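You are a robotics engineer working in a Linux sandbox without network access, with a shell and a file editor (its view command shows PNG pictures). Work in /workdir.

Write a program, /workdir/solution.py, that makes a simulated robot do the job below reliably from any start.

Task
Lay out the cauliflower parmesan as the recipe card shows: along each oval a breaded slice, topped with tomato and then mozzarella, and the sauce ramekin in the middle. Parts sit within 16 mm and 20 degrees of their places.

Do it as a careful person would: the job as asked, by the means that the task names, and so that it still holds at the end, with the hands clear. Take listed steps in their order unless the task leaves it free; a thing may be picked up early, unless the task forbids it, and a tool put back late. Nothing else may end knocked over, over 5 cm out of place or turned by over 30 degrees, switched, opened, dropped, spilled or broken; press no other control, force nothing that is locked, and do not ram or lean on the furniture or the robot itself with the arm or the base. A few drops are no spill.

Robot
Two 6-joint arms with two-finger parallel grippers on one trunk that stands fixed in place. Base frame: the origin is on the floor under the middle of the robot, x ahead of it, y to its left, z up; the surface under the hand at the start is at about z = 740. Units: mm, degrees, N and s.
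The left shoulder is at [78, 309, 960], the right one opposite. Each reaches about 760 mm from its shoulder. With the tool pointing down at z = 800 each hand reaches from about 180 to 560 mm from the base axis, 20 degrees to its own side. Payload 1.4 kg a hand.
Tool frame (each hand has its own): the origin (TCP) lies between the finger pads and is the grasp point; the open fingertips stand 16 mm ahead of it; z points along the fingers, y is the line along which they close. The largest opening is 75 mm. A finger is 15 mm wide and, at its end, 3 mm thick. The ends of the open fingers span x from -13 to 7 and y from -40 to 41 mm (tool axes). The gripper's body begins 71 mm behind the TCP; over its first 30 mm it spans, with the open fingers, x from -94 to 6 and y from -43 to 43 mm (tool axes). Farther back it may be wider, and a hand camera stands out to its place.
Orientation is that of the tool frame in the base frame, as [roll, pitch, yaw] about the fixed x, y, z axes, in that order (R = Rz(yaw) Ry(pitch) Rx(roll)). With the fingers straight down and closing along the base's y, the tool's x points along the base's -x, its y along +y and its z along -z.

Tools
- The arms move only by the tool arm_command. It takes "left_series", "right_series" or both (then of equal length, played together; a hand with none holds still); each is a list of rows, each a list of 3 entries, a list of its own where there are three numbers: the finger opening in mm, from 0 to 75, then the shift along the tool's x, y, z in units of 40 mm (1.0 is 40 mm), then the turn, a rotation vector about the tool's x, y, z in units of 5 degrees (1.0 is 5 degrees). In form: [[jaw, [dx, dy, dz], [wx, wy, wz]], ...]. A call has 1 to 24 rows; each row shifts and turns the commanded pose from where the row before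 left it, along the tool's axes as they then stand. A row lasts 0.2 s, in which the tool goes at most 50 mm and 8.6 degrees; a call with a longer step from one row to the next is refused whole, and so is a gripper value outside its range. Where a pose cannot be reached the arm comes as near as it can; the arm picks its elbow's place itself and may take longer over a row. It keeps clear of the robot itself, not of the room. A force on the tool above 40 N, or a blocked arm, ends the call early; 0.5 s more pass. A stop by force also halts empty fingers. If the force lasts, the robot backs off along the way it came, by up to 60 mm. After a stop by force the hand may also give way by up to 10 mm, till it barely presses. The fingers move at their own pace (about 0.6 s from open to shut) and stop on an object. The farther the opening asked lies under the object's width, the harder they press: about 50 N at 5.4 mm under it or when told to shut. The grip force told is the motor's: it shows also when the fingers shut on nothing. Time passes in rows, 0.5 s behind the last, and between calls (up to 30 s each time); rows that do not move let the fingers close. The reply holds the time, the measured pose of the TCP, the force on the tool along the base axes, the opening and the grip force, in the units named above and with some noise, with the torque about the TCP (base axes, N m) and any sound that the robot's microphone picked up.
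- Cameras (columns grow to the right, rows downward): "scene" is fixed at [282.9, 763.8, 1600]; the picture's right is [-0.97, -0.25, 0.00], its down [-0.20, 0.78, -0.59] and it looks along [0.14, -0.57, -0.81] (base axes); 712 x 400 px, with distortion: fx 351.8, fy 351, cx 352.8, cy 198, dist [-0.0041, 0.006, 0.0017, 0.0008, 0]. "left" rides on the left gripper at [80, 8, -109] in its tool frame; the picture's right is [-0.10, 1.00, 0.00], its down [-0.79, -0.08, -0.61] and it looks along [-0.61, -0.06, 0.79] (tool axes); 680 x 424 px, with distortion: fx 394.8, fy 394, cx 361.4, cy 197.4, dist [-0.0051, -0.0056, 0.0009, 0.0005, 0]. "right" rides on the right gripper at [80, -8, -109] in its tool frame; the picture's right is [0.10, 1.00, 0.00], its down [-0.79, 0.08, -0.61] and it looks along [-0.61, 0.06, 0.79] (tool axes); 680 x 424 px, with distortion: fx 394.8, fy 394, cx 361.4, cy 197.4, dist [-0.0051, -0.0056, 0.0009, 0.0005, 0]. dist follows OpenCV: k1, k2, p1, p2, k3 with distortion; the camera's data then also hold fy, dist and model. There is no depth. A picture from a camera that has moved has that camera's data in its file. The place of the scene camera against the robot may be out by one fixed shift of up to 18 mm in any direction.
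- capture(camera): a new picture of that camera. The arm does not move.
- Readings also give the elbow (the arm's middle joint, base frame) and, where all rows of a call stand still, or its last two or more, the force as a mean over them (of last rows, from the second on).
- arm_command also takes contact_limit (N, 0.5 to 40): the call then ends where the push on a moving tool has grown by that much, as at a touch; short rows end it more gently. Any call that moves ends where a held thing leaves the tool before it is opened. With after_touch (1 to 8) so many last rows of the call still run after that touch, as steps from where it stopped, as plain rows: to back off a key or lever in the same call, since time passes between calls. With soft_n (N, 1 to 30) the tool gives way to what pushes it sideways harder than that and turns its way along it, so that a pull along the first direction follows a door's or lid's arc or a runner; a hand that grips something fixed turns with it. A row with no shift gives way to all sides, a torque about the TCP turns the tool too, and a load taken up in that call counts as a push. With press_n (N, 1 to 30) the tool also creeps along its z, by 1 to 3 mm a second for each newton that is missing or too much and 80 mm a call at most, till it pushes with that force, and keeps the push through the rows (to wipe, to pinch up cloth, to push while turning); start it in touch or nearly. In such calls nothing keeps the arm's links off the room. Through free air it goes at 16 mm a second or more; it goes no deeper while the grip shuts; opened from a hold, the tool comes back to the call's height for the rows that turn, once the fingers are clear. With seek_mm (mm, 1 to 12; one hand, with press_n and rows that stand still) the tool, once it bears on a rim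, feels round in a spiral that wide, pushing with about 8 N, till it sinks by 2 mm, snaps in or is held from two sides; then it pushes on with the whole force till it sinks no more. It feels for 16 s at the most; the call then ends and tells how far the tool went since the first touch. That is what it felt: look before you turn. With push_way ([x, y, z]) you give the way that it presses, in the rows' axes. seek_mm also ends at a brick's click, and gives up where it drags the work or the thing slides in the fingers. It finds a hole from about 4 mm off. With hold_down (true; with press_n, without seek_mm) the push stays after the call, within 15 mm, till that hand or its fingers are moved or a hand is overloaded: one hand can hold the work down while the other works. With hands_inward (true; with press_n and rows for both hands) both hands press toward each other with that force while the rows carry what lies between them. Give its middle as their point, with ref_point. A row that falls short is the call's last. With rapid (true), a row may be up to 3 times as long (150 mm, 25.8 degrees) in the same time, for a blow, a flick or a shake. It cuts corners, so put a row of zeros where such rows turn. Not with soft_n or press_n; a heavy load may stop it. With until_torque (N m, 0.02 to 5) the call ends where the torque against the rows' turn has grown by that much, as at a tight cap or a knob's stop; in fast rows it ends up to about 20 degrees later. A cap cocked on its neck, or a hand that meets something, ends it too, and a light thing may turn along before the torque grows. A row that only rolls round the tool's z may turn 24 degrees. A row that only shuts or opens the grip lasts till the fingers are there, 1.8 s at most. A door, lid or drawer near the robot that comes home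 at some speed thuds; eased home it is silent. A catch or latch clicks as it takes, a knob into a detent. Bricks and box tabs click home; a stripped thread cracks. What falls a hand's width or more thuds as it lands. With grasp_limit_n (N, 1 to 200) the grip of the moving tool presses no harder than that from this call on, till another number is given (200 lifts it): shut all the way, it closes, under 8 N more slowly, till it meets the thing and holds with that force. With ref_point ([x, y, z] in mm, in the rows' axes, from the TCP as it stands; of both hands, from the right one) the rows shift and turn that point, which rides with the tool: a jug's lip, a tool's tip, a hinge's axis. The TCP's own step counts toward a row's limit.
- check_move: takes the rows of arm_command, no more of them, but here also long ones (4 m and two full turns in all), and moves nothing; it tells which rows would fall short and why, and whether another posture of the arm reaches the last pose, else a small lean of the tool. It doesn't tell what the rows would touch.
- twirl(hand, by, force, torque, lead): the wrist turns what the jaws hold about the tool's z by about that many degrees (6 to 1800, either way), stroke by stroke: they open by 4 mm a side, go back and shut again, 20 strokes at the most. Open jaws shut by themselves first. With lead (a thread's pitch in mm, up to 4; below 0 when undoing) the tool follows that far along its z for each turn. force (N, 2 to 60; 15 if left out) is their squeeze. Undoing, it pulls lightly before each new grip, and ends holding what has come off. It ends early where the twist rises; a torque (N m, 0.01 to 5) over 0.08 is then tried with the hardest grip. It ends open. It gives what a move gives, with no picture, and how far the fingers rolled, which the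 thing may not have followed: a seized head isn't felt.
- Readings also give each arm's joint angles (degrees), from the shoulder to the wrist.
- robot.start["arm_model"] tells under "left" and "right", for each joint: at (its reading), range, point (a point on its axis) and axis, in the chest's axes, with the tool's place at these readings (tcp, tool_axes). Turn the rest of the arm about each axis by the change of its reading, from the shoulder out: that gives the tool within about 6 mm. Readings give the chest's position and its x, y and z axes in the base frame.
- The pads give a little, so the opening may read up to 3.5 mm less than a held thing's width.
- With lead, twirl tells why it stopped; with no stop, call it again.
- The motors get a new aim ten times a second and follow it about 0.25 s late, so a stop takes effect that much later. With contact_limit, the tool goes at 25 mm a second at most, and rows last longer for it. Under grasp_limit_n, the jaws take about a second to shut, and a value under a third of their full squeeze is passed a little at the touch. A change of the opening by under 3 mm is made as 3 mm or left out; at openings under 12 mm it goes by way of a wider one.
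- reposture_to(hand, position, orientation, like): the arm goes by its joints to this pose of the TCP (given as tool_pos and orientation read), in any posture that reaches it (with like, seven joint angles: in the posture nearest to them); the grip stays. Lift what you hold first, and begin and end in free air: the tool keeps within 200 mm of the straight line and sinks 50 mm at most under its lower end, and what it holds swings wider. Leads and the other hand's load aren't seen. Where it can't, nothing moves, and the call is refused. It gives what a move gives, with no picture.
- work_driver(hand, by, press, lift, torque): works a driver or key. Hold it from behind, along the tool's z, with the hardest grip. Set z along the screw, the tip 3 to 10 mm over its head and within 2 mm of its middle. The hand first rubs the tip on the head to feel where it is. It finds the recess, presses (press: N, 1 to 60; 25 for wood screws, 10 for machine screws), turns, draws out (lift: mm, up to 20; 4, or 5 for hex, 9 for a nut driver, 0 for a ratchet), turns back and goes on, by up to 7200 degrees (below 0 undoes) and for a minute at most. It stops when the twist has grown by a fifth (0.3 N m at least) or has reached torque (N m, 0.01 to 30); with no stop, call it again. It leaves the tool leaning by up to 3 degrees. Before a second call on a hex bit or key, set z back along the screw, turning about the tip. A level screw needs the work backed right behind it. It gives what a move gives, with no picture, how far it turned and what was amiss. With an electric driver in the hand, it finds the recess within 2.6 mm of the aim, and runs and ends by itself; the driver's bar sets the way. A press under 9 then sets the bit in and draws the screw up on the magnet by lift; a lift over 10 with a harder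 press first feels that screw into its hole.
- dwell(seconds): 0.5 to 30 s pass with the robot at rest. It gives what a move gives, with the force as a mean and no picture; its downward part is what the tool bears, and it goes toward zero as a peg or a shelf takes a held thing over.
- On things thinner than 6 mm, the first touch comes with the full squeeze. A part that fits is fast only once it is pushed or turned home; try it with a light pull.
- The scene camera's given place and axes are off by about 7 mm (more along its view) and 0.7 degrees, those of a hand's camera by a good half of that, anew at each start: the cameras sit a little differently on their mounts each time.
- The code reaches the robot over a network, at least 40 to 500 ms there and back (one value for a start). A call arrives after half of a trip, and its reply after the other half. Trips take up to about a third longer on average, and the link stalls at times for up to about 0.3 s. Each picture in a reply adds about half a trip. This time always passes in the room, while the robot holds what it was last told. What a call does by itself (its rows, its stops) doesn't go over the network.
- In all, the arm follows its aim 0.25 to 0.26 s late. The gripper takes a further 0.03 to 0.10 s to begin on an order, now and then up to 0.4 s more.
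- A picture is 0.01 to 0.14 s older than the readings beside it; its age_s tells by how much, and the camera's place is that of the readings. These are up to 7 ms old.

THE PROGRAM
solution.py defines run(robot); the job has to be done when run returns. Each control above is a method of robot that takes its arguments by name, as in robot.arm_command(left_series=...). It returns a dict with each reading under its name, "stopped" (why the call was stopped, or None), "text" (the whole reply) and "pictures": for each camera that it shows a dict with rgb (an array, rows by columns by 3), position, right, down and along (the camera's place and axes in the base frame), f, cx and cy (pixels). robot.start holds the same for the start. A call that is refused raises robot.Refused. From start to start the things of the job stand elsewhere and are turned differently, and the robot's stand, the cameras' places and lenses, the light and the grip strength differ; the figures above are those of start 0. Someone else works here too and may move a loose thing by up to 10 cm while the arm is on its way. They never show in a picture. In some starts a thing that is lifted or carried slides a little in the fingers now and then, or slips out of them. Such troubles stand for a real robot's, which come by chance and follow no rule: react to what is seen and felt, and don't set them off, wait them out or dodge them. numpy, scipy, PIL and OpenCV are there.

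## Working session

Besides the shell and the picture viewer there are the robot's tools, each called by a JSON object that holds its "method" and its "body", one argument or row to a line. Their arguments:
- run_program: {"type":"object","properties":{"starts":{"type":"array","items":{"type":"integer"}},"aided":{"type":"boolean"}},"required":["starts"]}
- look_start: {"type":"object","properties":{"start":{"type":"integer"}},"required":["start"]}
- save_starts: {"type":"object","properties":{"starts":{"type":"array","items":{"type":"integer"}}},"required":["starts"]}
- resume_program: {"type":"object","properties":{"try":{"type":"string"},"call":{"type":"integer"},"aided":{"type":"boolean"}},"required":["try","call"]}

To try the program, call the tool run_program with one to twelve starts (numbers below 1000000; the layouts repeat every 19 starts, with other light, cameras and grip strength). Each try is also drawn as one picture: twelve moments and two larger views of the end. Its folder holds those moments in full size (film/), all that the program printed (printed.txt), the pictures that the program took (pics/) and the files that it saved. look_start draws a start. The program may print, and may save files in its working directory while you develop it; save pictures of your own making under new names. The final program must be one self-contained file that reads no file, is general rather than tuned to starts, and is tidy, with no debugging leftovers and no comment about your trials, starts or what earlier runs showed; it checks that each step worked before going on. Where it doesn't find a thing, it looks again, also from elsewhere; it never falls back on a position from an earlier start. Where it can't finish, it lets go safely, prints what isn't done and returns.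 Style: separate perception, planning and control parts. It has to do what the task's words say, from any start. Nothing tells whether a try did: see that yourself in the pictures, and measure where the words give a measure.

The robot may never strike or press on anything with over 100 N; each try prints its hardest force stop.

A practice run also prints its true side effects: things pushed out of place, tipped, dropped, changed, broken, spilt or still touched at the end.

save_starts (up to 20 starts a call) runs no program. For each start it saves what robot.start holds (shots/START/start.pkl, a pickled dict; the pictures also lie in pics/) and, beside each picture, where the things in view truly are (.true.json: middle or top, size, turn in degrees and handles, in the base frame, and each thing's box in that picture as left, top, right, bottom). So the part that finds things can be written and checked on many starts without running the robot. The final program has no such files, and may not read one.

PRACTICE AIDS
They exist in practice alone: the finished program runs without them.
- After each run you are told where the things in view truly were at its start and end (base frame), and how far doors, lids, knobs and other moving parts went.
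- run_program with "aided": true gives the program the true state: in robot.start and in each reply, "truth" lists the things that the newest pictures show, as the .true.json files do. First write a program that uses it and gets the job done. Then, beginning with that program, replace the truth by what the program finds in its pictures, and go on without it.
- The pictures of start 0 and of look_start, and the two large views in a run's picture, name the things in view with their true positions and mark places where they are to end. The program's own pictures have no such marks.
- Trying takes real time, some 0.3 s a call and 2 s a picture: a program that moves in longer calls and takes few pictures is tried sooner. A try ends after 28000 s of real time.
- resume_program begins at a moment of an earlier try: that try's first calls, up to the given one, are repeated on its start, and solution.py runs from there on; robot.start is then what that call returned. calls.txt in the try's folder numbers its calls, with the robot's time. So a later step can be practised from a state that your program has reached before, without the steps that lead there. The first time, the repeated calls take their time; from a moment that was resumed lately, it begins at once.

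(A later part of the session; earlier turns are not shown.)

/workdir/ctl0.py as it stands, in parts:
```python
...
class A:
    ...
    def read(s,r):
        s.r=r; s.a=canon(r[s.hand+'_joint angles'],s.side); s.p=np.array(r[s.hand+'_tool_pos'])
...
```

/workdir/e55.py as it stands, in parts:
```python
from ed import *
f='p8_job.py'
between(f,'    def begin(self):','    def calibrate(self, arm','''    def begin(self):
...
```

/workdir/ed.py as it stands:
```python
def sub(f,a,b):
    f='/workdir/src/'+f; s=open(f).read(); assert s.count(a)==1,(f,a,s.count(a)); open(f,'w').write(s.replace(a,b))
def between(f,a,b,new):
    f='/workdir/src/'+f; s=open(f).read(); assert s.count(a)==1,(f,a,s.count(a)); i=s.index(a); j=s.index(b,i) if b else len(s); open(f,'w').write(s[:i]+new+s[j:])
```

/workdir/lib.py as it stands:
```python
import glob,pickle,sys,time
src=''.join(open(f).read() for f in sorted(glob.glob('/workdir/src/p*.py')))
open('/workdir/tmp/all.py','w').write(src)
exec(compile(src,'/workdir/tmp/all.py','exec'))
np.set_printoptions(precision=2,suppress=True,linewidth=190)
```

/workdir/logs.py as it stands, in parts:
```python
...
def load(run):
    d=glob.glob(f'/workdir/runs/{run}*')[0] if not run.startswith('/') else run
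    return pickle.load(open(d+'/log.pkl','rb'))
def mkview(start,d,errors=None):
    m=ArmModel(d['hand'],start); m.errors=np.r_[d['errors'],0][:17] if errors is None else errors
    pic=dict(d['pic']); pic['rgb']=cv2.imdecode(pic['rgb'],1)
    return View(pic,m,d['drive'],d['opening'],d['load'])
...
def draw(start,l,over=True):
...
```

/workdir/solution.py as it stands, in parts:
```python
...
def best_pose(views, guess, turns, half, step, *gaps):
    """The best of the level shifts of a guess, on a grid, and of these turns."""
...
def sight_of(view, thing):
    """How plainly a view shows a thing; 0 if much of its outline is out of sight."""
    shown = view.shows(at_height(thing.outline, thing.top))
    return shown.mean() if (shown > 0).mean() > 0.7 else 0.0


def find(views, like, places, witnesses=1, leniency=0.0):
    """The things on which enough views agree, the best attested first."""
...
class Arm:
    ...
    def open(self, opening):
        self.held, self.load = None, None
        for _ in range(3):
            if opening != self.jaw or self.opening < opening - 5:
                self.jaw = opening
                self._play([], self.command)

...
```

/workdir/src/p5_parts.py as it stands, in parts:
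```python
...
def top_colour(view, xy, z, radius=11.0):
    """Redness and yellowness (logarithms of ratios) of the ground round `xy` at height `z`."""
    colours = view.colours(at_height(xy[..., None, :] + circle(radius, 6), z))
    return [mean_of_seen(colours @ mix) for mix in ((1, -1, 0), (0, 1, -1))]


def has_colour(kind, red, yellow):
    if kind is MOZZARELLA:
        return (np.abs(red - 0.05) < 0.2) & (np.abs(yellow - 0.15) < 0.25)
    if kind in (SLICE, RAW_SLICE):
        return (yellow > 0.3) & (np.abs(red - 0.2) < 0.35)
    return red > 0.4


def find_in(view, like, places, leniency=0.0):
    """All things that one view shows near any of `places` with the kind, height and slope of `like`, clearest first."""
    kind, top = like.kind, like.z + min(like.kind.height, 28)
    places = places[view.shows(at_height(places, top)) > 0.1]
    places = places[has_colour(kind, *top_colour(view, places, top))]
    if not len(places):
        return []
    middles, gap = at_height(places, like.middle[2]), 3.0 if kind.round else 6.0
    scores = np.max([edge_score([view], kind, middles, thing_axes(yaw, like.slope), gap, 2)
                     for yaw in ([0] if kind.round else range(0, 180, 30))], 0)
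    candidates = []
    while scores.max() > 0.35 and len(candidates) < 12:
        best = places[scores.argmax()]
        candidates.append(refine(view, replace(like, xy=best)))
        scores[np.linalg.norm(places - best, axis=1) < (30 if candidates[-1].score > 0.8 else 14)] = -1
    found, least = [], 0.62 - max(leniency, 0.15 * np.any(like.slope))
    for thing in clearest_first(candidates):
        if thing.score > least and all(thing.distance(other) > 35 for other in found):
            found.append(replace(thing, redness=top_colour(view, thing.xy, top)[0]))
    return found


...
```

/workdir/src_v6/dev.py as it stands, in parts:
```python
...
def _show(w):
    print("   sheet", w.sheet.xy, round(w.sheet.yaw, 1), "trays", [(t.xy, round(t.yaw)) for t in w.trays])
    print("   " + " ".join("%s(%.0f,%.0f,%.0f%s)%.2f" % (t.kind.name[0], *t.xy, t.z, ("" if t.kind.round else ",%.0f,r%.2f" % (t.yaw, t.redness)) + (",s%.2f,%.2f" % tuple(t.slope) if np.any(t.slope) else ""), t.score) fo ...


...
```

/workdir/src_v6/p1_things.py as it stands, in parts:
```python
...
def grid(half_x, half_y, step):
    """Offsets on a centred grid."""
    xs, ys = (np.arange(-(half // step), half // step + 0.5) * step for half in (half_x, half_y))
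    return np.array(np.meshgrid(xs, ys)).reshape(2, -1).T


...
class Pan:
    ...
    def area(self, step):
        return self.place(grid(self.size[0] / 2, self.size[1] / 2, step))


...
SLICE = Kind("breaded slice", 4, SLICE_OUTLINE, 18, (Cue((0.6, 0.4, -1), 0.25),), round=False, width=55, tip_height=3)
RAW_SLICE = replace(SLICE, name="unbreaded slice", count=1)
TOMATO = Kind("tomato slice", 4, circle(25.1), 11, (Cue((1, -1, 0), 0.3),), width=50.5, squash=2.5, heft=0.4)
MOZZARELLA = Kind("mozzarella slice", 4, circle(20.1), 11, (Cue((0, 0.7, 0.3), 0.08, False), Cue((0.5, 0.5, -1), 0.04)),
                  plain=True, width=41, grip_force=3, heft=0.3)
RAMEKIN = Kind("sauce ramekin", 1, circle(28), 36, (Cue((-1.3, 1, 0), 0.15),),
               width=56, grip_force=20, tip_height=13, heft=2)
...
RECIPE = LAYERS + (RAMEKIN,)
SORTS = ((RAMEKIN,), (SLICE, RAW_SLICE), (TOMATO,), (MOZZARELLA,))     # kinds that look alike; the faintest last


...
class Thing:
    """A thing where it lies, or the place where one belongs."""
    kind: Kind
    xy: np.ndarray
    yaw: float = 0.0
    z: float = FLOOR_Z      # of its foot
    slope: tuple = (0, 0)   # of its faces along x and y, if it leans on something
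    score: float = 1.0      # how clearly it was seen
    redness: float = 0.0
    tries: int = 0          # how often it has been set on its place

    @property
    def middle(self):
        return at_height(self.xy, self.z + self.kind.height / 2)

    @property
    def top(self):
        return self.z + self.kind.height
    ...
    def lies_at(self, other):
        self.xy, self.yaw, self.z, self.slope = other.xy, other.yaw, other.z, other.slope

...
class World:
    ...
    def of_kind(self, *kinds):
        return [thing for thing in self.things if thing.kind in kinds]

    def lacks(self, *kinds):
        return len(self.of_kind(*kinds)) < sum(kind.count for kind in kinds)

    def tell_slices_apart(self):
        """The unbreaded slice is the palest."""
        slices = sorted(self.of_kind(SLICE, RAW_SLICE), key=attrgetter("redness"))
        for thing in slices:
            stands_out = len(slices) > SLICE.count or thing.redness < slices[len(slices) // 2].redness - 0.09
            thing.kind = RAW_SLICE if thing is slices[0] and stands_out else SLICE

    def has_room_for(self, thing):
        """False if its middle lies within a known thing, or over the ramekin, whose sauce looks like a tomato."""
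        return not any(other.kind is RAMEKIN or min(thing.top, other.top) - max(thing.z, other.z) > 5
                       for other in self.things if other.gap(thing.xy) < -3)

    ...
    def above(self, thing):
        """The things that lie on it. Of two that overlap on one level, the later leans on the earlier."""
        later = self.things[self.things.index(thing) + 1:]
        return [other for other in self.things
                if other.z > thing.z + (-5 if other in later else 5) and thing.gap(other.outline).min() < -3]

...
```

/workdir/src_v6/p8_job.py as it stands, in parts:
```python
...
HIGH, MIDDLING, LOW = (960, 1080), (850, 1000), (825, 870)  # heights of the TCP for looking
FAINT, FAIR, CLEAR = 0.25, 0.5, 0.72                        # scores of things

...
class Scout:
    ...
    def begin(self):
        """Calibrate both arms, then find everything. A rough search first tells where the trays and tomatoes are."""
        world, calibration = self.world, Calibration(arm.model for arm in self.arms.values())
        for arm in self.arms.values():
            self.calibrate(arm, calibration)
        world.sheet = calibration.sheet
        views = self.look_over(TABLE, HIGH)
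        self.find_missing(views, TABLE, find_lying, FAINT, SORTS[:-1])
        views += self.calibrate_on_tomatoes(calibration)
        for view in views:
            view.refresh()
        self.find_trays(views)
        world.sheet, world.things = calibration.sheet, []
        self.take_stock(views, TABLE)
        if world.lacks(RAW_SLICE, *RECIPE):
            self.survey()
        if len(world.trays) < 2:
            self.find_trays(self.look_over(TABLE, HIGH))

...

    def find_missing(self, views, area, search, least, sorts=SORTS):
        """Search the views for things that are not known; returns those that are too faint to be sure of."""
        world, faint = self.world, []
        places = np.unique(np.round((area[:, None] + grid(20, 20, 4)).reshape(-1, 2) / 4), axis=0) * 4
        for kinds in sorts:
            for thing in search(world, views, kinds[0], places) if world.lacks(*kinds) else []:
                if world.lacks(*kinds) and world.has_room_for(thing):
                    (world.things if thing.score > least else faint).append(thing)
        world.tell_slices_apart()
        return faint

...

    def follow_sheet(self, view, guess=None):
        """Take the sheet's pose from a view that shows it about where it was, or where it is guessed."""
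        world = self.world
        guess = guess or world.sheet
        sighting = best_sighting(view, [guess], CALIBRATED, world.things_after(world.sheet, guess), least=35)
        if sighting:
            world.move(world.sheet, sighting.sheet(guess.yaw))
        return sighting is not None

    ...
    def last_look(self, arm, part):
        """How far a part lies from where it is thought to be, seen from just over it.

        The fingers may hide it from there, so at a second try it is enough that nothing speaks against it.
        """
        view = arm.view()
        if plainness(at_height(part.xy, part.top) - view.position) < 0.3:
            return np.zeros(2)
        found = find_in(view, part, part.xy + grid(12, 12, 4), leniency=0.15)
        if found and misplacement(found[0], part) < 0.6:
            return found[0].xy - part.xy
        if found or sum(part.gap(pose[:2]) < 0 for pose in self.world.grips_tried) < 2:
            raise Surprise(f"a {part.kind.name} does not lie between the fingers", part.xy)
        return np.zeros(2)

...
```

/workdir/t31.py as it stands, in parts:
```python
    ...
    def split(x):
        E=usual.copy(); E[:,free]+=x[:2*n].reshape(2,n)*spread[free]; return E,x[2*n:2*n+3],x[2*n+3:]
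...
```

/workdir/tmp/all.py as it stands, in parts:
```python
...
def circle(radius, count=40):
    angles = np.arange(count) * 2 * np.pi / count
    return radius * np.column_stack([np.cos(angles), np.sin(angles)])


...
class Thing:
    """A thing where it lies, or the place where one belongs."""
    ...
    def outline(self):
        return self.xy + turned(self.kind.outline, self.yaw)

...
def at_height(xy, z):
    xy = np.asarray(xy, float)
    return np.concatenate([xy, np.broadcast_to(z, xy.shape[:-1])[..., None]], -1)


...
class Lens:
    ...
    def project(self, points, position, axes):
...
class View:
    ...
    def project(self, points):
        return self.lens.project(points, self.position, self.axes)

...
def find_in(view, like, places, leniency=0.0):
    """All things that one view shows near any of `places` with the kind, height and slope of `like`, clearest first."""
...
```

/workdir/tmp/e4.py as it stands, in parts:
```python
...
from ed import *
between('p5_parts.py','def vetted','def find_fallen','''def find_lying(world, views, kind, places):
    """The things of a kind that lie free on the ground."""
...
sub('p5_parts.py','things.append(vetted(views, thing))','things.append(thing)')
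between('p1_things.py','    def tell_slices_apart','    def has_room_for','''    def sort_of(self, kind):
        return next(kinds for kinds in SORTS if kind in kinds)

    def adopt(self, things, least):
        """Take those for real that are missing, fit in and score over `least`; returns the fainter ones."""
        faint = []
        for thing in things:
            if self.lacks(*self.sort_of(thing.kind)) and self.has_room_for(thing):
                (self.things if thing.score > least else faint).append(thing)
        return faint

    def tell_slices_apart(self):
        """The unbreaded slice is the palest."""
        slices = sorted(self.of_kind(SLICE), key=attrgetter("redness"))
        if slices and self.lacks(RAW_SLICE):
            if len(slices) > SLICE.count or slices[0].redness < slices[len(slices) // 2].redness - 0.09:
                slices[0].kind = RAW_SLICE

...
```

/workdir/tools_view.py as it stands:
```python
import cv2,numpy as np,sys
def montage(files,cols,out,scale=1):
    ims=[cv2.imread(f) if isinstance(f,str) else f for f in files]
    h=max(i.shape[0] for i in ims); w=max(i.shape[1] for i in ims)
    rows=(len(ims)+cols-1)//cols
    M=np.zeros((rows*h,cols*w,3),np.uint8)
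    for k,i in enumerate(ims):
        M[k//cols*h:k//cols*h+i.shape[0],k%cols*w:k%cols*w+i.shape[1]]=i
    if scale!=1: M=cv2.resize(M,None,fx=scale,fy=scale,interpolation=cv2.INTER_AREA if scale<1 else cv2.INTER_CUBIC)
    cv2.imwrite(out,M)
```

```bash
cd /workdir && cat >> tmp/e4.py <<'EOF'
sub('p1_things.py','''    def sort_of(self, kind):
        return next(kinds for kinds in SORTS if kind in kinds)

''','')
sub('p1_things.py','''            if self.lacks(*self.sort_of(thing.kind)) and self.has_room_for(thing):
                (self.things if thing.score > least else faint).append(thing)
        return faint
''','''            if self.lacks(*ALIKE[thing.kind]) and self.has_room_for(thing):
                (self.things if thing.score > least else faint).append(thing)
        self.tell_slices_apart()
        return faint
''')
sub('p1_things.py','''SORTS = ((RAMEKIN,), (SLICE, RAW_SLICE), (TOMATO,), (MOZZARELLA,))     # kinds that look alike; the faintest last
''','''
# The kinds to search for, the faintest last, each with all that look like it.
ALIKE = {RAMEKIN: (RAMEKIN,), SLICE: (SLICE, RAW_SLICE), TOMATO: (TOMATO,), MOZZARELLA: (MOZZARELLA,)}
''')
sub('p8_job.py','find_lying, FAINT, SORTS[:-1])','find_lying, FAINT, (RAMEKIN, SLICE, TOMATO))')
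between('p8_job.py','    def find_missing','    def follow_sheet','''    def find_missing(self, views, area, search, least, kinds=ALIKE):
        """Search the views for things that are not known; returns those that are too faint to be sure of."""
        world, faint = self.world, []
        places = np.unique(np.round((area[:, None] + grid(20, 20, 4)).reshape(-1, 2) / 4), axis=0) * 4
        for kind in kinds:
            if world.lacks(*ALIKE[kind]):
                faint += world.adopt(search(world, views, kind, places), least)
        return faint

    def take_stock(self, views, area):
        """Check the known things that the views show; returns faint things that may be missing ones."""
        world = self.world

        def search():
            lying, fallen = (self.find_missing(views, area, how, CLEAR) for how in (find_lying, find_fallen))
            return world.adopt(lying, FAIR) + fallen

        faint = search()    # first, as a thing that has fallen may cover others
        count = len(world.things)
        for thing in sorted(world.things[::-1], key=lambda thing: -thing.z):
            if not world.above(thing) and sum(sight_of(view, thing) > 0.3 for view in views) > 1:
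                found = find(views, thing, thing.xy + grid(16, 16, 4))
                if found:
                    thing.lies_at(found[0])
                elif best_pose(views, thing, [0], 6, 1.5, 2.0).score < HALF_COVERED:
                    world.things.remove(thing)
        return search() if len(world.things) < count else faint

''')
sub('p8_job.py','FAINT, FAIR, CLEAR = 0.25, 0.5, 0.72                        # scores of things','FAINT, HALF_COVERED, FAIR, CLEAR = 0.25, 0.35, 0.5, 0.72    # scores of things')
sub('p1_things.py','name="unbreaded slice"','name="plain cauliflower slice"')
EOF
python tmp/e4.py && sed -i 's/t.kind.name\[0\], \*t.xy/t.kind.name[0], *t.xy/' src/dev.py && sed -i "s/^KN=.*/KN={k.name:k for k in (SLICE,RAW_SLICE,TOMATO,MOZZARELLA,RAMEKIN)}; KN['unbreaded slice']=RAW_SLICE/" logs.py && grep -n "SORTS" src/*.py; python build.py dev; grep -n "'u'\|\"u\"" src/dev.py; python -m pyflakes solution.py 2>&1 | head
```

```text
2074 lines
python3.13: No module named pyflakes
```

```bash
cd /workdir && cat > tmp/e5.py <<'EOF'
import sys; sys.path.insert(0,'/workdir')
from ed import *
between('p1_things.py','    def tell_slices_apart','    def has_room_for','''    def tell_slices_apart(self):
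        """The one that is not breaded is the palest."""
        slices = sorted(self.of_kind(SLICE, RAW_SLICE), key=attrgetter("redness"))
        for thing in slices:
            stands_out = len(slices) > SLICE.count or thing.redness < slices[len(slices) // 2].redness - 0.09
            thing.kind = RAW_SLICE if thing is slices[0] and stands_out else SLICE

''')
sub('p1_things.py','    redness: float = 0.0\n','    redness: float = np.inf\n')
sub('p5_parts.py','''            found.append(replace(thing, redness=top_colour(view, thing.xy, top)[0]))
''','''            red, yellow = top_colour(view, thing.xy, top)
            found.append(replace(thing, redness=red if has_colour(kind, red, yellow) else np.inf))
''')
sub('p1_things.py','name="plain cauliflower slice"','name="bare cauliflower slice"')
EOF
python tmp/e5.py; sed -i 's/t.kind.name\[0\], \*t.xy/("u" if t.kind is RAW_SLICE else t.kind.name[0]), *t.xy/' src/dev.py; python build.py dev; cat > lint.py <<'EOF'
import ast,re,collections
s=open('/workdir/solution.py').read(); t=ast.parse(s)
for i,l in enumerate(s.splitlines(),1):
    if len(l)>120: print('long',i,l[:60])
    if l!=l.rstrip(): print('trail',i)
words=collections.Counter(re.findall(r'[A-Za-z_]\w*',s))
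for n in ast.walk(t):
    names=[n.name] if isinstance(n,(ast.FunctionDef,ast.ClassDef)) else [n.id] if isinstance(n,ast.Name) and isinstance(n.ctx,ast.Store) else [n.attr] if isinstance(n,ast.Attribute) and isinstance(n.ctx,ast.Store) else [a.asname or a.name for a in n.names] if isinstance(n,(ast.Import,ast.ImportFrom)) else []
    for x in names:
        if words[x]==1: print('unused',x,n.lineno)
for f in ast.walk(t):
    if isinstance(f,ast.FunctionDef):
        st={n.id for n in ast.walk(f) if isinstance(n,ast.Name) and isinstance(n.ctx,ast.Store)}|{a.arg for a in f.args.args}
        ld={n.id for n in ast.walk(f) if isinstance(n,ast.Name) and isinstance(n.ctx,ast.Load)}
        if st-ld-{'_','self'}: print('local unused',f.name,st-ld-{'_','self'})
EOF
python build.py; python lint.py; python build.py dev
```

```text
2075 lines
1965 lines
2075 lines
```

{"method": "run_program", "body": {
  "starts": [55,62,58,64,65,66],
  "aided": true
}}

```text
start 55: the program ran to its end; ended at 1328 s after 510 calls; force stops 0; side effects: none; picture: runs/024_start55/film.png
truly, at the start (base frame, mm): lined baking sheet middle [430.0, 114.0, 747.0], turned -84.0 degrees; breaded cauliflower slice middle [365.0, 490.0, 753.0], turned -72.0 degrees; tomato slice middle [335.0, -228.0, 749.0], turned -91.0 degrees; vegan mozzarella slice middle [337.0, -155.0, 749.0], turned -91.0 degrees; breaded cauliflower slice middle [394.0, 376.0, 753.0], turned 101.0 degrees; tomato slice middle [437.0, -157.0, 749.0], turned -41.0 degrees; vegan mozzarella slice middle [334.0, -301.0, 749.0], turned -91.0 degrees; breaded cauliflower slice middle [462.0, 514.0, 753.0], turned 108.0 degrees; tomato slice middle [434.0, -303.0, 749.0], turned 9.0 degrees;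 vegan mozzarella slice middle [435.0, -230.0, 749.0], turned -91.0 degrees; breaded cauliflower slice middle [491.0, 400.0, 753.0], turned -79.0 degrees; tomato slice middle [535.0, -232.0, 749.0], turned 59.0 degrees; vegan mozzarella slice middle [534.0, -305.0, 749.0], turned -91.0 degrees; sauce ramekin middle [593.0, 425.0, 762.0], turned -76.0 degrees; topping tray middle [435.0, -230.0, 747.0], turned -91.0 degrees; cauliflower tray middle [481.0, 458.0, 747.0], turned -76.0 degrees
truly, at the end (base frame, mm): lined baking sheet middle [430.0, 114.0, 747.0], turned -84.0 degrees; breaded cauliflower slice middle [371.0, 195.0, 753.0], turned -83.0 degrees; tomato slice middle [376.0, 195.0, 767.0], turned -55.0 degrees; breaded cauliflower slice middle [386.0, 20.0, 753.0], turned -84.0 degrees; vegan mozzarella slice middle [391.0, 23.0, 778.0], turned -83.0 degrees; breaded cauliflower slice middle [470.0, 207.0, 753.0], turned -83.0 degrees; tomato slice middle [388.0, 22.0, 767.0], turned 7.0 degrees; vegan mozzarella slice middle [375.0, 196.0, 778.0], turned -44.0 degrees; breaded cauliflower slice middle [484.0, 30.0, 753.0], turned -81.0 degrees; tomato slice middle [491.0, 34.0, 767.0], turned 87.0 degrees; vegan mozzarella slice middle [492.0, 34.0, 778.0], turned -93.0 degrees; sauce ramekin middle [424.0, 116.0, 762.0], turned -126.0 degrees; topping tray middle [435.0, -230.0, 747.0], turned -91.0 degrees; cauliflower tray middle [482.0, 459.0, 747.0], turned -76.0 degrees; unbreaded cauliflower slice middle [565.0, 533.0, 752.0], turned -68.0 degrees
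Looking again: a breaded slice does not lie between the fingers.
Looking again: a breaded slice slipped out.
All parts are in place.
calls 510 time 1327.7 cpu 60 MB 283

start 62: the program ran to its end; ended at 1249 s after 533 calls; force stops 0; side effects: none; picture: runs/024_start62/film.png
truly, at the start (base frame, mm): lined baking sheet middle [391.0, 205.0, 747.0], turned 172.0 degrees; breaded cauliflower slice middle [324.0, 547.0, 753.0], turned -84.0 degrees; tomato slice middle [304.0, -112.0, 749.0], turned -93.0 degrees; vegan mozzarella slice middle [308.0, -39.0, 749.0], turned -93.0 degrees; breaded cauliflower slice middle [327.0, 429.0, 753.0], turned 89.0 degrees; tomato slice middle [408.0, -44.0, 749.0], turned -43.0 degrees; vegan mozzarella slice middle [300.0, -185.0, 749.0], turned -93.0 degrees; breaded cauliflower slice middle [424.0, 550.0, 753.0], turned 96.0 degrees; tomato slice middle [399.0, -190.0, 749.0], turned 7.0 degrees; vegan mozzarella slice middle [403.0, -117.0, 749.0], turned -93.0 degrees; breaded cauliflower slice middle [427.0, 432.0, 753.0], turned -91.0 degrees; tomato slice middle [503.0, -123.0, 749.0], turned 57.0 degrees; vegan mozzarella slice middle [499.0, -196.0, 749.0], turned -93.0 degrees; sauce ramekin middle [532.0, 434.0, 762.0], turned -88.0 degrees; topping tray middle [403.0, -117.0, 747.0], turned -93.0 degrees; cauliflower tray middle [430.0, 491.0, 747.0], turned -88.0 degrees
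truly, at the end (base frame, mm): lined baking sheet middle [391.0, 205.0, 747.0], turned 172.0 degrees; breaded cauliflower slice middle [317.0, 266.0, 753.0], turned -8.0 degrees; tomato slice middle [314.0, 267.0, 767.0], turned -42.0 degrees; vegan mozzarella slice middle [315.0, 267.0, 778.0], turned -49.0 degrees; breaded cauliflower slice middle [302.0, 166.0, 753.0], turned -10.0 degrees; tomato slice middle [488.0, 242.0, 767.0], turned 9.0 degrees; vegan mozzarella slice middle [475.0, 143.0, 778.0], turned -52.0 degrees; breaded cauliflower slice middle [492.0, 240.0, 753.0], turned -10.0 degrees; tomato slice middle [296.0, 169.0, 767.0], turned 19.0 degrees; vegan mozzarella slice middle [491.0, 241.0, 778.0], turned -52.0 degrees; breaded cauliflower slice middle [475.0, 142.0, 753.0], turned -9.0 degrees; tomato slice middle [471.0, 144.0, 767.0], turned 79.0 degrees; vegan mozzarella slice middle [297.0, 169.0, 778.0], turned 28.0 degrees; sauce ramekin middle [393.0, 205.0, 762.0], turned -128.0 degrees; cauliflower tray middle [430.0, 491.0, 747.0], turned -88.0 degrees; unbreaded cauliflower slice middle [529.0, 546.0, 752.0], turned -80.0 degrees
Looking again: a mozzarella slice does not lie between the fingers.
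All parts are in place.
calls 533 time 1249.2 cpu 130 MB 339

start 58: the program ran to its end; ended at 1058 s after 456 calls; force stops 0; side effects: none; picture: runs/024_start58/film.png
truly, at the start (base frame, mm): lined baking sheet middle [330.0, 150.0, 747.0], turned -6.0 degrees; breaded cauliflower slice middle [288.0, 478.0, 753.0], turned -86.0 degrees; tomato slice middle [247.0, -163.0, 749.0], turned -88.0 degrees; vegan mozzarella slice middle [245.0, -90.0, 749.0], turned -88.0 degrees; breaded cauliflower slice middle [288.0, 360.0, 753.0], turned 87.0 degrees; tomato slice middle [345.0, -87.0, 749.0], turned -38.0 degrees; vegan mozzarella slice middle [250.0, -236.0, 749.0], turned -88.0 degrees; breaded cauliflower slice middle [388.0, 477.0, 753.0], turned 94.0 degrees; tomato slice middle [350.0, -233.0, 749.0], turned 12.0 degrees; vegan mozzarella slice middle [347.0, -160.0, 749.0], turned -88.0 degrees; breaded cauliflower slice middle [387.0, 359.0, 753.0], turned -93.0 degrees; tomato slice middle [447.0, -157.0, 749.0], turned 62.0 degrees; vegan mozzarella slice middle [449.0, -230.0, 749.0], turned -88.0 degrees; sauce ramekin middle [493.0, 358.0, 762.0], turned -90.0 degrees; cauliflower tray middle [393.0, 418.0, 747.0], turned -90.0 degrees; topping tray middle [347.0, -160.0, 747.0], turned -88.0 degrees
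truly, at the end (base frame, mm): lined baking sheet middle [330.0, 150.0, 747.0], turned -6.0 degrees; breaded cauliflower slice middle [252.0, 206.0, 753.0], turned -5.0 degrees; tomato slice middle [249.0, 209.0, 767.0], turned 177.0 degrees; vegan mozzarella slice middle [247.0, 208.0, 778.0], turned -73.0 degrees; breaded cauliflower slice middle [241.0, 107.0, 753.0], turned -7.0 degrees; tomato slice middle [423.0, 186.0, 767.0], turned -2.0 degrees; breaded cauliflower slice middle [424.0, 189.0, 753.0], turned -8.0 degrees; tomato slice middle [239.0, 111.0, 767.0], turned -44.0 degrees; vegan mozzarella slice middle [424.0, 186.0, 778.0], turned -42.0 degrees; breaded cauliflower slice middle [412.0, 91.0, 753.0], turned -7.0 degrees; tomato slice middle [415.0, 95.0, 767.0], turned 84.0 degrees; vegan mozzarella slice middle [414.0, 94.0, 778.0], turned -83.0 degrees; sauce ramekin middle [330.0, 149.0, 762.0], turned -118.0 degrees; cauliflower tray middle [393.0, 418.0, 747.0], turned -90.0 degrees; topping tray middle [347.0, -160.0, 747.0], turned -88.0 degrees
Looking again: a breaded slice is not where it was.
All parts are in place.
calls 456 time 1057.8 cpu 54 MB 272

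start 64: the program ran to its end; ended at 1860 s after 758 calls; force stops 0; side effects: none; picture: runs/024_start64/film.png
truly, at the start (base frame, mm): lined baking sheet middle [500.0, 233.0, 747.0], turned -1.0 degrees; breaded cauliflower slice middle [380.0, 647.0, 753.0], turned -84.0 degrees; tomato slice middle [389.0, -91.0, 749.0], turned -88.0 degrees; vegan mozzarella slice middle [386.0, -18.0, 749.0], turned -88.0 degrees; breaded cauliflower slice middle [385.0, 529.0, 753.0], turned 89.0 degrees; tomato slice middle [486.0, -14.0, 749.0], turned -38.0 degrees; vegan mozzarella slice middle [392.0, -164.0, 749.0], turned -88.0 degrees; breaded cauliflower slice middle [480.0, 651.0, 753.0], turned 96.0 degrees; tomato slice middle [492.0, -160.0, 749.0], turned 12.0 degrees; vegan mozzarella slice middle [489.0, -87.0, 749.0], turned -88.0 degrees; breaded cauliflower slice middle [485.0, 533.0, 753.0], turned -91.0 degrees; tomato slice middle [589.0, -83.0, 749.0], turned 62.0 degrees; vegan mozzarella slice middle [591.0, -156.0, 749.0], turned -88.0 degrees; sauce ramekin middle [590.0, 536.0, 762.0], turned -88.0 degrees; cauliflower tray middle [487.0, 592.0, 747.0], turned -88.0 degrees; unbreaded cauliflower slice middle [585.0, 648.0, 752.0], turned -80.0 degrees
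truly, at the end (base frame, mm): lined baking sheet middle [500.0, 233.0, 747.0], turned -1.0 degrees; breaded cauliflower slice middle [418.0, 283.0, 753.0], turned 2.0 degrees; tomato slice middle [413.0, 285.0, 767.0], turned -38.0 degrees; vegan mozzarella slice middle [412.0, 285.0, 778.0], turned -37.0 degrees; breaded cauliflower slice middle [418.0, 181.0, 753.0], turned 1.0 degrees; tomato slice middle [590.0, 280.0, 767.0], turned 12.0 degrees; vegan mozzarella slice middle [588.0, 185.0, 778.0], turned -48.0 degrees; breaded cauliflower slice middle [593.0, 279.0, 753.0], turned -3.0 degrees; tomato slice middle [589.0, 185.0, 767.0], turned 51.0 degrees; vegan mozzarella slice middle [585.0, 282.0, 778.0], turned -49.0 degrees; breaded cauliflower slice middle [584.0, 180.0, 753.0], turned -1.0 degrees; tomato slice middle [413.0, 188.0, 767.0], turned 92.0 degrees; vegan mozzarella slice middle [413.0, 191.0, 778.0], turned -60.0 degrees; sauce ramekin middle [497.0, 233.0, 762.0], turned -127.0 degrees; cauliflower tray middle [487.0, 592.0, 747.0], turned -88.0 degrees; unbreaded cauliflower slice middle [585.0, 648.0, 752.0], turned -80.0 degrees
Looking again: a breaded slice slipped out.
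Looking again: a breaded slice slipped out.
Looking again: a breaded slice slipped out.
All parts are in place.
calls 758 time 1860.1 cpu 173 MB 277

start 65: the program ran to its end; ended at 1169 s after 499 calls; force stops 0; side effects: none; picture: runs/024_start65/film.png
truly, at the start (base frame, mm): lined baking sheet middle [490.0, 264.0, 747.0], turned -91.0 degrees; breaded cauliflower slice middle [376.0, 619.0, 753.0], turned -87.0 degrees; tomato slice middle [396.0, -42.0, 749.0], turned -93.0 degrees; vegan mozzarella slice middle [399.0, 31.0, 749.0], turned -93.0 degrees; breaded cauliflower slice middle [375.0, 501.0, 753.0], turned 86.0 degrees; tomato slice middle [499.0, 26.0, 749.0], turned -43.0 degrees; vegan mozzarella slice middle [392.0, -115.0, 749.0], turned -93.0 degrees; breaded cauliflower slice middle [476.0, 618.0, 753.0], turned 93.0 degrees; tomato slice middle [492.0, -120.0, 749.0], turned 7.0 degrees; vegan mozzarella slice middle [495.0, -47.0, 749.0], turned -93.0 degrees; breaded cauliflower slice middle [475.0, 500.0, 753.0], turned -94.0 degrees; tomato slice middle [595.0, -52.0, 749.0], turned 57.0 degrees; vegan mozzarella slice middle [592.0, -125.0, 749.0], turned -93.0 degrees; sauce ramekin middle [580.0, 498.0, 762.0], turned -91.0 degrees; cauliflower tray middle [480.0, 559.0, 747.0], turned -91.0 degrees; topping tray middle [495.0, -47.0, 747.0], turned -93.0 degrees
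truly, at the end (base frame, mm): lined baking sheet middle [490.0, 264.0, 747.0], turned -91.0 degrees; breaded cauliflower slice middle [441.0, 353.0, 753.0], turned -92.0 degrees; tomato slice middle [443.0, 354.0, 767.0], turned -35.0 degrees; vegan mozzarella slice middle [446.0, 354.0, 778.0], turned -25.0 degrees; breaded cauliflower slice middle [439.0, 176.0, 753.0], turned -93.0 degrees; tomato slice middle [540.0, 352.0, 767.0], turned 25.0 degrees; vegan mozzarella slice middle [538.0, 175.0, 778.0], turned -55.0 degrees; breaded cauliflower slice middle [542.0, 344.0, 753.0], turned -93.0 degrees; tomato slice middle [539.0, 176.0, 767.0], turned 55.0 degrees; vegan mozzarella slice middle [543.0, 352.0, 778.0], turned -45.0 degrees; breaded cauliflower slice middle [539.0, 175.0, 753.0], turned -93.0 degrees; tomato slice middle [436.0, 176.0, 767.0], turned 75.0 degrees; vegan mozzarella slice middle [440.0, 181.0, 778.0], turned -75.0 degrees; sauce ramekin middle [487.0, 264.0, 762.0], turned -120.0 degrees; cauliflower tray middle [480.0, 559.0, 747.0], turned -91.0 degrees
Looking again: a breaded slice does not lie between the fingers.
Looking again: a breaded slice slipped out.
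All parts are in place.
calls 499 time 1169.1 cpu 57 MB 272

start 66: the program ran to its end; ended at 1373 s after 588 calls; force stops 0; side effects: none; picture: runs/024_start66/film.png
truly, at the start (base frame, mm): lined baking sheet middle [453.0, 140.0, 747.0], turned -7.0 degrees; breaded cauliflower slice middle [346.0, 533.0, 753.0], turned -92.0 degrees; tomato slice middle [337.0, -153.0, 749.0], turned -89.0 degrees; vegan mozzarella slice middle [336.0, -80.0, 749.0], turned -89.0 degrees; breaded cauliflower slice middle [333.0, 416.0, 753.0], turned 81.0 degrees; tomato slice middle [436.0, -78.0, 749.0], turned -39.0 degrees; vegan mozzarella slice middle [338.0, -226.0, 749.0], turned -89.0 degrees; breaded cauliflower slice middle [445.0, 522.0, 753.0], turned 88.0 degrees; tomato slice middle [438.0, -224.0, 749.0], turned 11.0 degrees; vegan mozzarella slice middle [437.0, -151.0, 749.0], turned -89.0 degrees; breaded cauliflower slice middle [432.0, 405.0, 753.0], turned -99.0 degrees; tomato slice middle [537.0, -149.0, 749.0], turned 61.0 degrees; vegan mozzarella slice middle [538.0, -222.0, 749.0], turned -89.0 degrees; sauce ramekin middle [536.0, 392.0, 762.0], turned -96.0 degrees; cauliflower tray middle [443.0, 463.0, 747.0], turned -96.0 degrees; topping tray middle [437.0, -151.0, 747.0], turned -89.0 degrees
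truly, at the end (base frame, mm): lined baking sheet middle [453.0, 140.0, 747.0], turned -7.0 degrees; breaded cauliflower slice middle [373.0, 198.0, 753.0], turned -8.0 degrees; tomato slice middle [533.0, 78.0, 767.0], turned -58.0 degrees; vegan mozzarella slice middle [373.0, 199.0, 778.0], turned -49.0 degrees; breaded cauliflower slice middle [536.0, 77.0, 753.0], turned -11.0 degrees; tomato slice middle [547.0, 178.0, 767.0], turned -7.0 degrees; vegan mozzarella slice middle [358.0, 99.0, 778.0], turned -109.0 degrees; breaded cauliflower slice middle [549.0, 176.0, 753.0], turned -9.0 degrees; tomato slice middle [359.0, 101.0, 767.0], turned 2.0 degrees; vegan mozzarella slice middle [546.0, 178.0, 778.0], turned -57.0 degrees; breaded cauliflower slice middle [361.0, 99.0, 753.0], turned -7.0 degrees; tomato slice middle [371.0, 200.0, 767.0], turned 102.0 degrees; vegan mozzarella slice middle [533.0, 79.0, 778.0], turned -67.0 degrees; sauce ramekin middle [459.0, 137.0, 762.0], turned -117.0 degrees; cauliflower tray middle [443.0, 463.0, 747.0], turned -96.0 degrees; topping tray middle [437.0, -151.0, 747.0], turned -89.0 degrees
Looking again: a breaded slice slipped out.
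Looking again: a breaded slice slipped out.
Looking again: a mozzarella slice is not where it was.
Looking again: a mozzarella slice does not lie between the fingers.
All parts are in place.
calls 588 time 1373.0 cpu 75 MB 275
```

```bash
cd /workdir; python ev.py 024; for s in 62 66; do grep -n -B4 -A5 "mozzarella slice does not\|mozzarella slice is not" runs/024_start$s/trace.txt | cut -c1-330; done; head -12 runs/024_start62/trace.txt | cut -c1-330
```

```text
024_start55 b 5.2 yaw 3 t 5.1 v 5.9 s 6.3 | picks 14 views 123 maxF 11 sounds 
024_start58 b 5.2 yaw 2 t 4.8 v 4.7 s 1.0 | picks 13 views 109 maxF 8 sounds 
024_start62 b 7.3 yaw 2 t 3.2 v 6.0 s 2.0 | picks 13 views 127 maxF 8 sounds 
024_start64 b 7.7 yaw 3 t 4.0 v 6.7 s 3.0 | picks 18 views 185 maxF 8 sounds 
024_start65 b 7.1 yaw 2 t 2.6 v 4.6 s 3.0 | picks 14 views 114 maxF 7 sounds 
024_start66 b 3.9 yaw 4 t 2.1 v 2.6 s 6.7 | picks 16 views 137 maxF 8 sounds 
101-   #444 down [473.8 143.7 790.8] gap [-0.3  0.8 -1.3] w 39.8 4.7
102-   #449 confirm [1.9 1.3]  views 1
103-#449 right mozzarella slice [ 502.5 -195.6] -> [302.7 168.3] cost 0.3 [ 499.8 -197.2  762.6   30.    15. ] 60.0
104-   #453 confirm [-0.7  0.9]  views 1
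105:Looking again: a mozzarella slice does not lie between the fingers.
106-#458 survey [ 501.8 -194.7]
107-   sheet [397.1 204.9] -8.4 trays [(array([433.6, 492.5]), 2), (array([ 408.6, -117.7]), -4)]
108-   s(538,435,744)0.86 u(532,548,744,-78,r0.12)0.74 b(307,166,744,-8,r0.32)0.85 b(497,240,744,-8,r0.32)0.94 b(479,141,744,-8,r0.33)0.85 b(322,266,744,-6,r0.33)0.94 t(493,242,762)0.94 t(320,267,762)0.77 t(301,169,762)0.97 t(476,144,762)0.92 m(320,268,773)0.95 m(495,241,773)0.79 m(479,144,773)0.90 m(503,-195,744)0.77
109-   things 14 [ 502.7 -194.8] 744.0 (0, 0) 0.7735376633712396
110-#470 right mozzarella slice [ 502.7 -194.8] -> [302.7 168.3] cost 0.4 [ 501.1 -192.   762.6  300.    15. ] 60.0
109-   #432 place [1.6 0.9] -0.0 views 1
110-   #436 down [373.3 191.2 789.3] gap [-0.1  0.4 -0.6] w 40.0 4.6
111-   #441 confirm [ 0.8 -0.7]  views 1
112-#441 right mozzarella slice [ 327.8 -233.4] -> [359.4  91.1] cost 0.0 [ 326.8 -234.5  762.    50.     5. ] 60.0
113:Looking again: a mozzarella slice is not where it was.
114-#450 survey [ 327.8 -233.4]
115-   sheet [454.1 127.1] -8.8 trays [(array([447.7, 449.6]), -8), (array([ 427.2, -164.3]), -1)]
116-   s(540,377,744)0.82 u(553,491,744,-87,r0.11)0.78 m(429,-162,744)0.94 m(528,-237,744)0.83 b(535,62,744,-11,r0.28)0.87 b(551,160,744,-9,r0.30)0.85 b(360,90,744,-8,r0.29)0.79 b(375,189,744,-10,r0.30)0.93 t(549,163,762)0.92 t(359,92,762)0.94 t(532,64,762)0.90 t(376,191,762)0.91 m(375,190,773)0.96 m(382,-214,744)0.87
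117-   things 14 [ 382.1 -214.4] 744.0 (0, 0) 0.8730727469810743
118-#461 right mozzarella slice [ 382.1 -214.4] -> [359.4  91.1] cost 0.0 [ 380.7 -214.6  762.    10.     5. ] 60.0
119-   #464 confirm [ 0. -1.]  views 1
120:Looking again: a mozzarella slice does not lie between the fingers.
121-#469 survey [ 382.1 -215.4]
122-   sheet [454.1 127.1] -8.8 trays [(array([447.7, 449.6]), -8), (array([ 427.2, -165.3]), -1)]
123-   s(540,377,744)0.82 u(553,491,744,-87,r0.11)0.78 m(429,-163,744)0.94 m(527,-237,744)0.83 b(535,62,744,-11,r0.28)0.87 b(551,160,744,-9,r0.30)0.85 b(360,90,744,-8,r0.29)0.79 b(375,189,744,-10,r0.30)0.93 t(549,163,762)0.92 t(359,92,762)0.94 t(532,64,762)0.90 t(376,191,762)0.91 m(375,190,773)0.96 m(382,-214,744)0.79
124-   things 14 [ 381.9 -214.5] 744.0 (0, 0) 0.786355428717416
125-#480 right mozzarella slice [ 381.9 -214.5] -> [359.4  91.1] cost 0.1 [ 381.5 -215.8  762.    70.     5. ] 60.0
   sighting left 239 0.95 0 [393.6 206.6  -9. ]
   sighting right 263 0.90 0 [396.1 204.   -8.7]
   sheet [396.5 205.2] -8.4 trays [(array([434.3, 490.4]), 2), (array([ 408., -119.]), -4)]
   s(539,432,744)0.86 b(430,550,744,97,r0.32)0.94 b(329,547,744,-83,r0.33)0.94 b(432,431,744,-90,r0.33)0.85 b(333,428,744,90,r0.32)0.85 u(533,545,744,-77,r0.12)0.74 t(404,-191,744)0.97 t(412,-44,744)0.94 t(508,-123,744)0.92 t(308,-112,744)0.77 m(312,-39,744)0.95 m(304,-184,744)0.90 m(407,-117,744)0.79
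   faint [('m', array([ 502., -195.]), 744, 0.5), ('m', array([278., 222.]), 734, np.float64(0.47)), ('m', array([ 700., -253.]), 769, np.float64(0.45)), ('m', array([ 502., -195.]), 744, np.float64(0.41))]
#131 survey None
   sheet [396.9 204.1] -8.4 trays [(array([434.3, 490.4]), 2), (array([ 408. , -117.5]), -4)]
   s(539,433,744)0.86 b(430,550,744,98,r0.32)0.94 b(329,547,744,-83,r0.33)0.94 b(432,430,744,-91,r0.33)0.85 b(333,428,744,90,r0.32)0.85 u(533,545,744,-78,r0.12)0.74 t(404,-190,744)0.97 t(412,-45,744)0.94 t(508,-123,744)0.92 t(308,-111,744)0.77 m(313,-38,744)0.95 m(304,-183,744)0.90 m(407,-116,744)0.79 m(503,-195,744)0.72
   things 14 [ 502.7 -194.5] 744.0 (0, 0) 0.7216170261241386
   calibrated #181 [-0.1  0.   0.  -1.2  0.1  0.4 -1.8 -2.8  0.4  0.1 -0.4 -0.1  0.4  0.2  1.8  0.8 -0.8] cpu 114
   calibrated #181 [-0.3  0.2 -0.1 -1.1  0.7  0.5 -2.5  1.8 -0.8 -0.2  0.3  0.1  0.3  0.2  1.9  0.8 -0.7] cpu 114
#181 left breaded slice [333.  428.1] -> [302.6 167.4] cost 0.3 [333.  427.6 763.   89.8   0. ] 74.0
```

```bash
cd /workdir && python -c "
from logs import *
ims=[]
for run,ns,xy in (('024_start62',range(450,459),(501.8,-194.7)),('024_start66',range(462,470),(382.1,-215.4))):
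    start,L=load(run)
    for l in L:
        if l[0]=='view' and l[1] in ns:
            v=mkview(start,l[2]); t=Thing(MOZZARELLA,np.array(xy)); ims.append(draw(start,l,False))
            for q in v.project(at_height(t.outline[::2],t.top)): cv2.circle(ims[-1],tuple(np.round(q).astype(int)),1,(255,0,0),-1)
            print(run,l[1],top_colour(v,t.xy,t.top),[((f.xy-xy).round(1),round(f.score,2)) for f in find_in(v,t,t.xy+grid(12,12,4),.4)], [best_pose([v],replace(t,kind=replace(MOZZARELLA,cues=(c,),plain=p)),[0],4,1.,1.5).score for c in MOZZARELLA.cues for p in (0,1)])
montage(ims,2,'tmp/a.png',1)"
```

```text
024_start62 453 [array(0.), array(0.14)] [(array([ 0.2, -0.1]), 0.7)] [0.7203121592271615, 0.7045147109296599, 0.6707383055181078, 0.5800186847072646]
024_start62 457 [array(0.02), array(0.15)] [(array([-0.5, -0.5]), 0.46)] [0.5997935449499523, 0.4612866627582522, 0.6995591031569253, 0.3949828995520215]
024_start66 464 [array(0.04), array(0.16)] [(array([0., 0.]), 0.92)] [0.9302736690451258, 0.9203035967175193, 0.5560555870398577, 0.49778783545924316]
024_start66 468 [array(0.05), array(0.17)] [(array([-1.5,  0.9]), 0.42)] [0.5585118756216078, 0.4165937713928648, 0.5786136447717284, 0.40156471641809793]
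```

View /workdir/tmp/a.png

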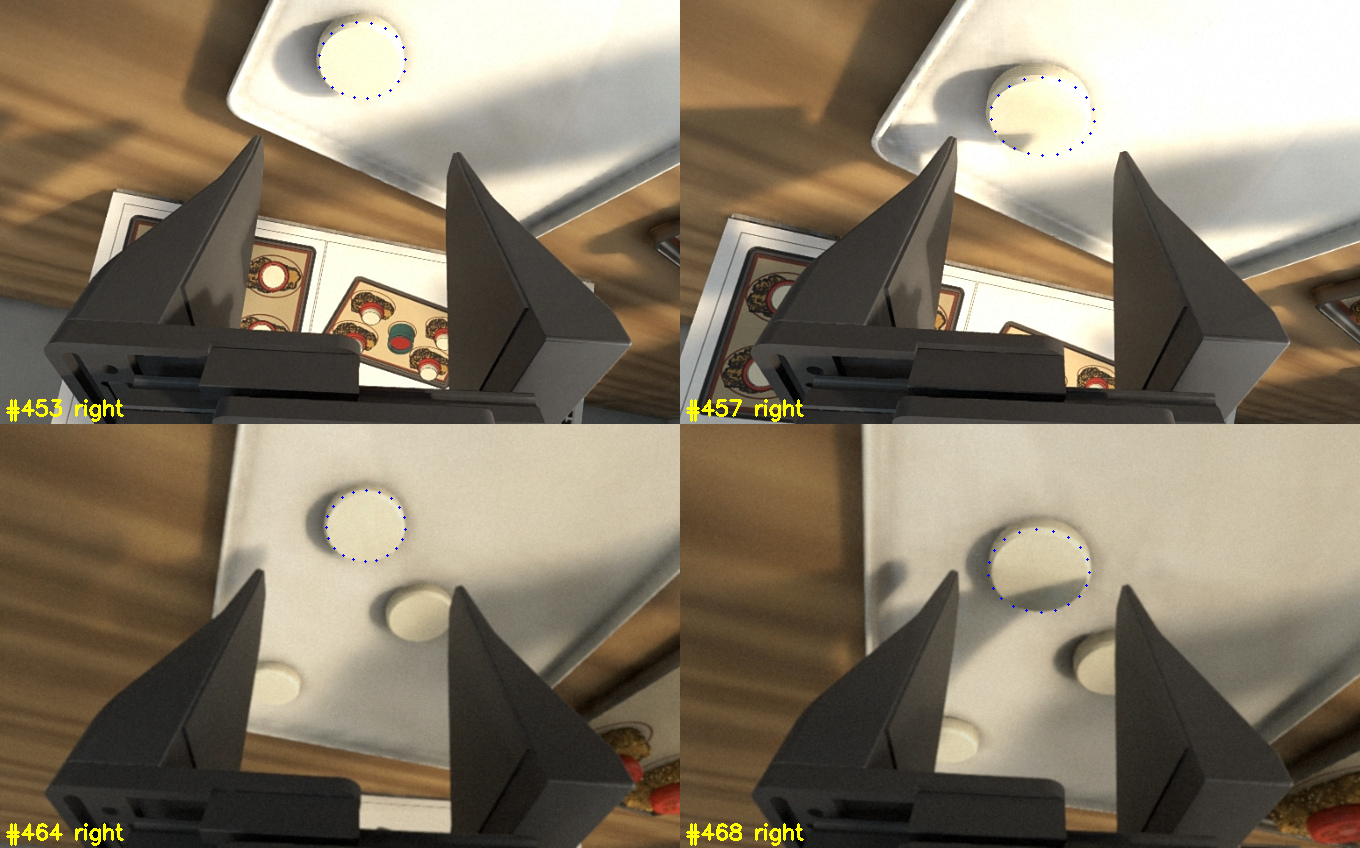

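```bash
cd /workdir && python - <<'EOF'
import sys; sys.path.insert(0,'/workdir')
from ed import *
sub('p8_job.py','part.xy + grid(12, 12, 4), leniency=0.15)','part.xy + grid(12, 12, 4), leniency=0.25 if part.kind.plain else 0.15)')
EOF
cat > t49.py <<'EOF'
import glob,re,sys
for d in sorted(sum((glob.glob(f'runs/{r}*') for r in sys.argv[1:]),[])):
    try: tr=open(d+'/trace.txt').read()
    except Exception: continue
    s=''
    for b in re.split(r'\n(?=#\d+ (?:left|right))',tr)[1:]:
        k=b.split()[2][0]; g=re.search(r'grip (\S+) (\S+)',b)
        if g: s+=(k.upper()+'!(%s,%s) '%g.groups() if 'slipped' in b else k+('(%s,%s) '%g.groups() if k=='b' else ''))
    print(d[5:],s[:150])
EOF
python t49.py 016 017 019 022 023 024
```

```text
016_start19 b(55.2,4.0) b(54.0,4.9) b(54.0,5.6) b(52.1,6.0) b(54.0,4.7) ttttmmmmms
016_start20 b(56.6,2.4) b(56.0,3.2) b(54.1,4.6) b(52.5,2.4) b(54.1,7.4) ttt
016_start21 b(52.0,8.0) b(53.0,3.0) b(55.6,3.5) b(53.9,6.9) tttt
016_start25 b(55.0,2.3) b(53.0,6.0) b(53.4,6.5) b(53.0,3.3) b(53.4,3.3) tttttmmM!(40.2,2.3) mmms
016_start26 b(54.5,2.4) b(53.1,3.1) b(52.7,4.3) b(53.5,7.7) b(52.5,5.4) b(52.5,8.0) ttttmmmmms
016_start27 b(52.0,7.9) b(54.0,4.5) b(53.8,3.4) b(53.0,4.0) ttttmmmms
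016_start28 b(54.6,2.7) b(52.8,6.0) b(53.4,6.4) B!(53.1,2.8) b(51.9,3.9) tt
016_start29 B!(52.4,5.7) b(53.7,4.1) B!(52.5,2.8) b(51.9,3.6) b(53.6,6.6) b(55.3,3.7) ttttmm
019_start30 b(52.1,5.7) b(51.8,6.3) b(55.5,3.6) b(54.6,5.5) ttttmmmms
019_start31 b(52.2,5.8) b(53.3,6.4) b(53.0,3.7) b(54.2,5.9) ttttmmmms
019_start32 b(55.0,4.7) b(53.8,6.8) b(53.1,2.6) b(52.5,2.5) ttttmmmms
019_start34 b(54.7,4.5) b(54.1,6.8) b(52.8,3.3) b(52.8,3.7) ttttmmmms
019_start35 b(51.8,7.4) b(55.4,3.2) b(52.6,3.3) b(53.0,3.6) ttttmmmms
019_start36 b(55.1,6.5) b(54.1,6.4) b(54.6,8.7) b(54.6,5.0) ttttmmmmms
019_start37 b(52.2,6.2) b(52.8,3.2) b(54.1,6.1) b(52.1,8.0) ttttmmmms
022_start52 b(52.6,6.2) b(53.0,3.8) b(54.5,6.3) b(54.7,2.8) ttttmmmms
022_start53 B!(54.9,2.7) B!(53.6,6.4) b(52.8,4.1) b(55.9,2.9) b(55.4,2.9) B!(43.4,5.9) b(52.3,7.9) ttttmmmms
022_start55 b(55.1,5.0) B!(54.8,6.7) b(56.2,2.0) b(56.2,3.6) b(54.0,6.5) b(53.3,20.4) ttttmmmmss
022_start56 b(52.6,5.6) b(52.4,4.7) B!(54.1,7.7) b(51.5,7.2) b(54.5,5.9) ttttmmmms
022_start57 b(55.0,4.5) b(54.0,5.6) b(54.0,6.2) b(54.7,6.4) ttttmmmms
022_start58 b(54.8,3.7) B!(55.1,2.1) b(55.4,4.2) b(55.4,6.9) b(55.1,7.8) ttttmmmms
022_start60 b(54.7,2.8) b(52.4,4.9) B!(53.2,7.5) b(52.8,5.8) b(54.3,6.3) ttttmmmms
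022_start61 b(55.0,6.2) b(53.1,6.1) b(53.9,7.2) b(52.6,4.0) ttttmmmms
022_start62 B!(53.4,6.8) B!(54.5,5.9) b(53.8,6.2) b(54.0,6.0) b(53.8,7.8) b(52.6,3.8) b(53.7,5.6) ttttmmmms
023_start54 b(52.2,6.1) b(55.6,3.0) b(52.4,4.7) b(53.1,4.0) ttttmmmmss
023_start55 b(55.1,5.3) b(54.0,21.5) B!(55.1,6.2) b(53.6,7.7) b(55.5,3.7) ttttmmmms
023_start58 b(54.5,2.9) b(55.4,3.7) b(56.3,5.0) b(55.7,4.1) ttttmmmms
023_start59 b(52.1,5.7) b(52.8,4.2) b(51.7,2.3) b(52.6,5.6) ttttmmmmss
023_start62 b(55.0,4.9) b(53.7,6.8) B!(55.3,3.5) b(54.9,5.1) b(55.7,4.3) ttttmmmmU!(55.5,3.7) b(53.6,4.9) tms
023_start63 B!(54.8,4.2) b(54.6,6.7) b(51.7,5.4) b(54.6,7.0) b(53.2,2.6) b(52.1,6.1) b(54.3,5.6) ttttmmmms
024_start55 b(55.1,4.4) b(53.3,6.7) B!(56.2,4.3) b(54.4,6.2) b(54.8,5.8) ttttmmmms
024_start58 b(54.8,4.1) b(54.2,6.2) b(56.0,4.7) b(56.0,5.4) ttttmmmms
024_start62 b(53.4,5.9) b(53.5,5.5) b(54.8,5.5) b(54.7,8.0) ttttmmmms
024_start64 b(51.5,21.5) B!(50.2,18.9) b(52.3,7.1) b(52.8,4.1) B!(54.1,6.5) B!(52.8,5.1) b(53.8,6.7) b(52.0,6.8) b(51.2,19.3) ttttmmmms
024_start65 B!(54.6,3.1) b(53.3,6.7) b(52.8,3.1) b(52.5,2.7) b(52.8,4.3) ttttmmmms
024_start66 B!(54.8,3.5) b(53.1,3.1) b(52.8,3.8) B!(56.3,3.3) b(46.4,6.0) b(53.1,3.2) b(53.4,6.5) ttttmmmms
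```

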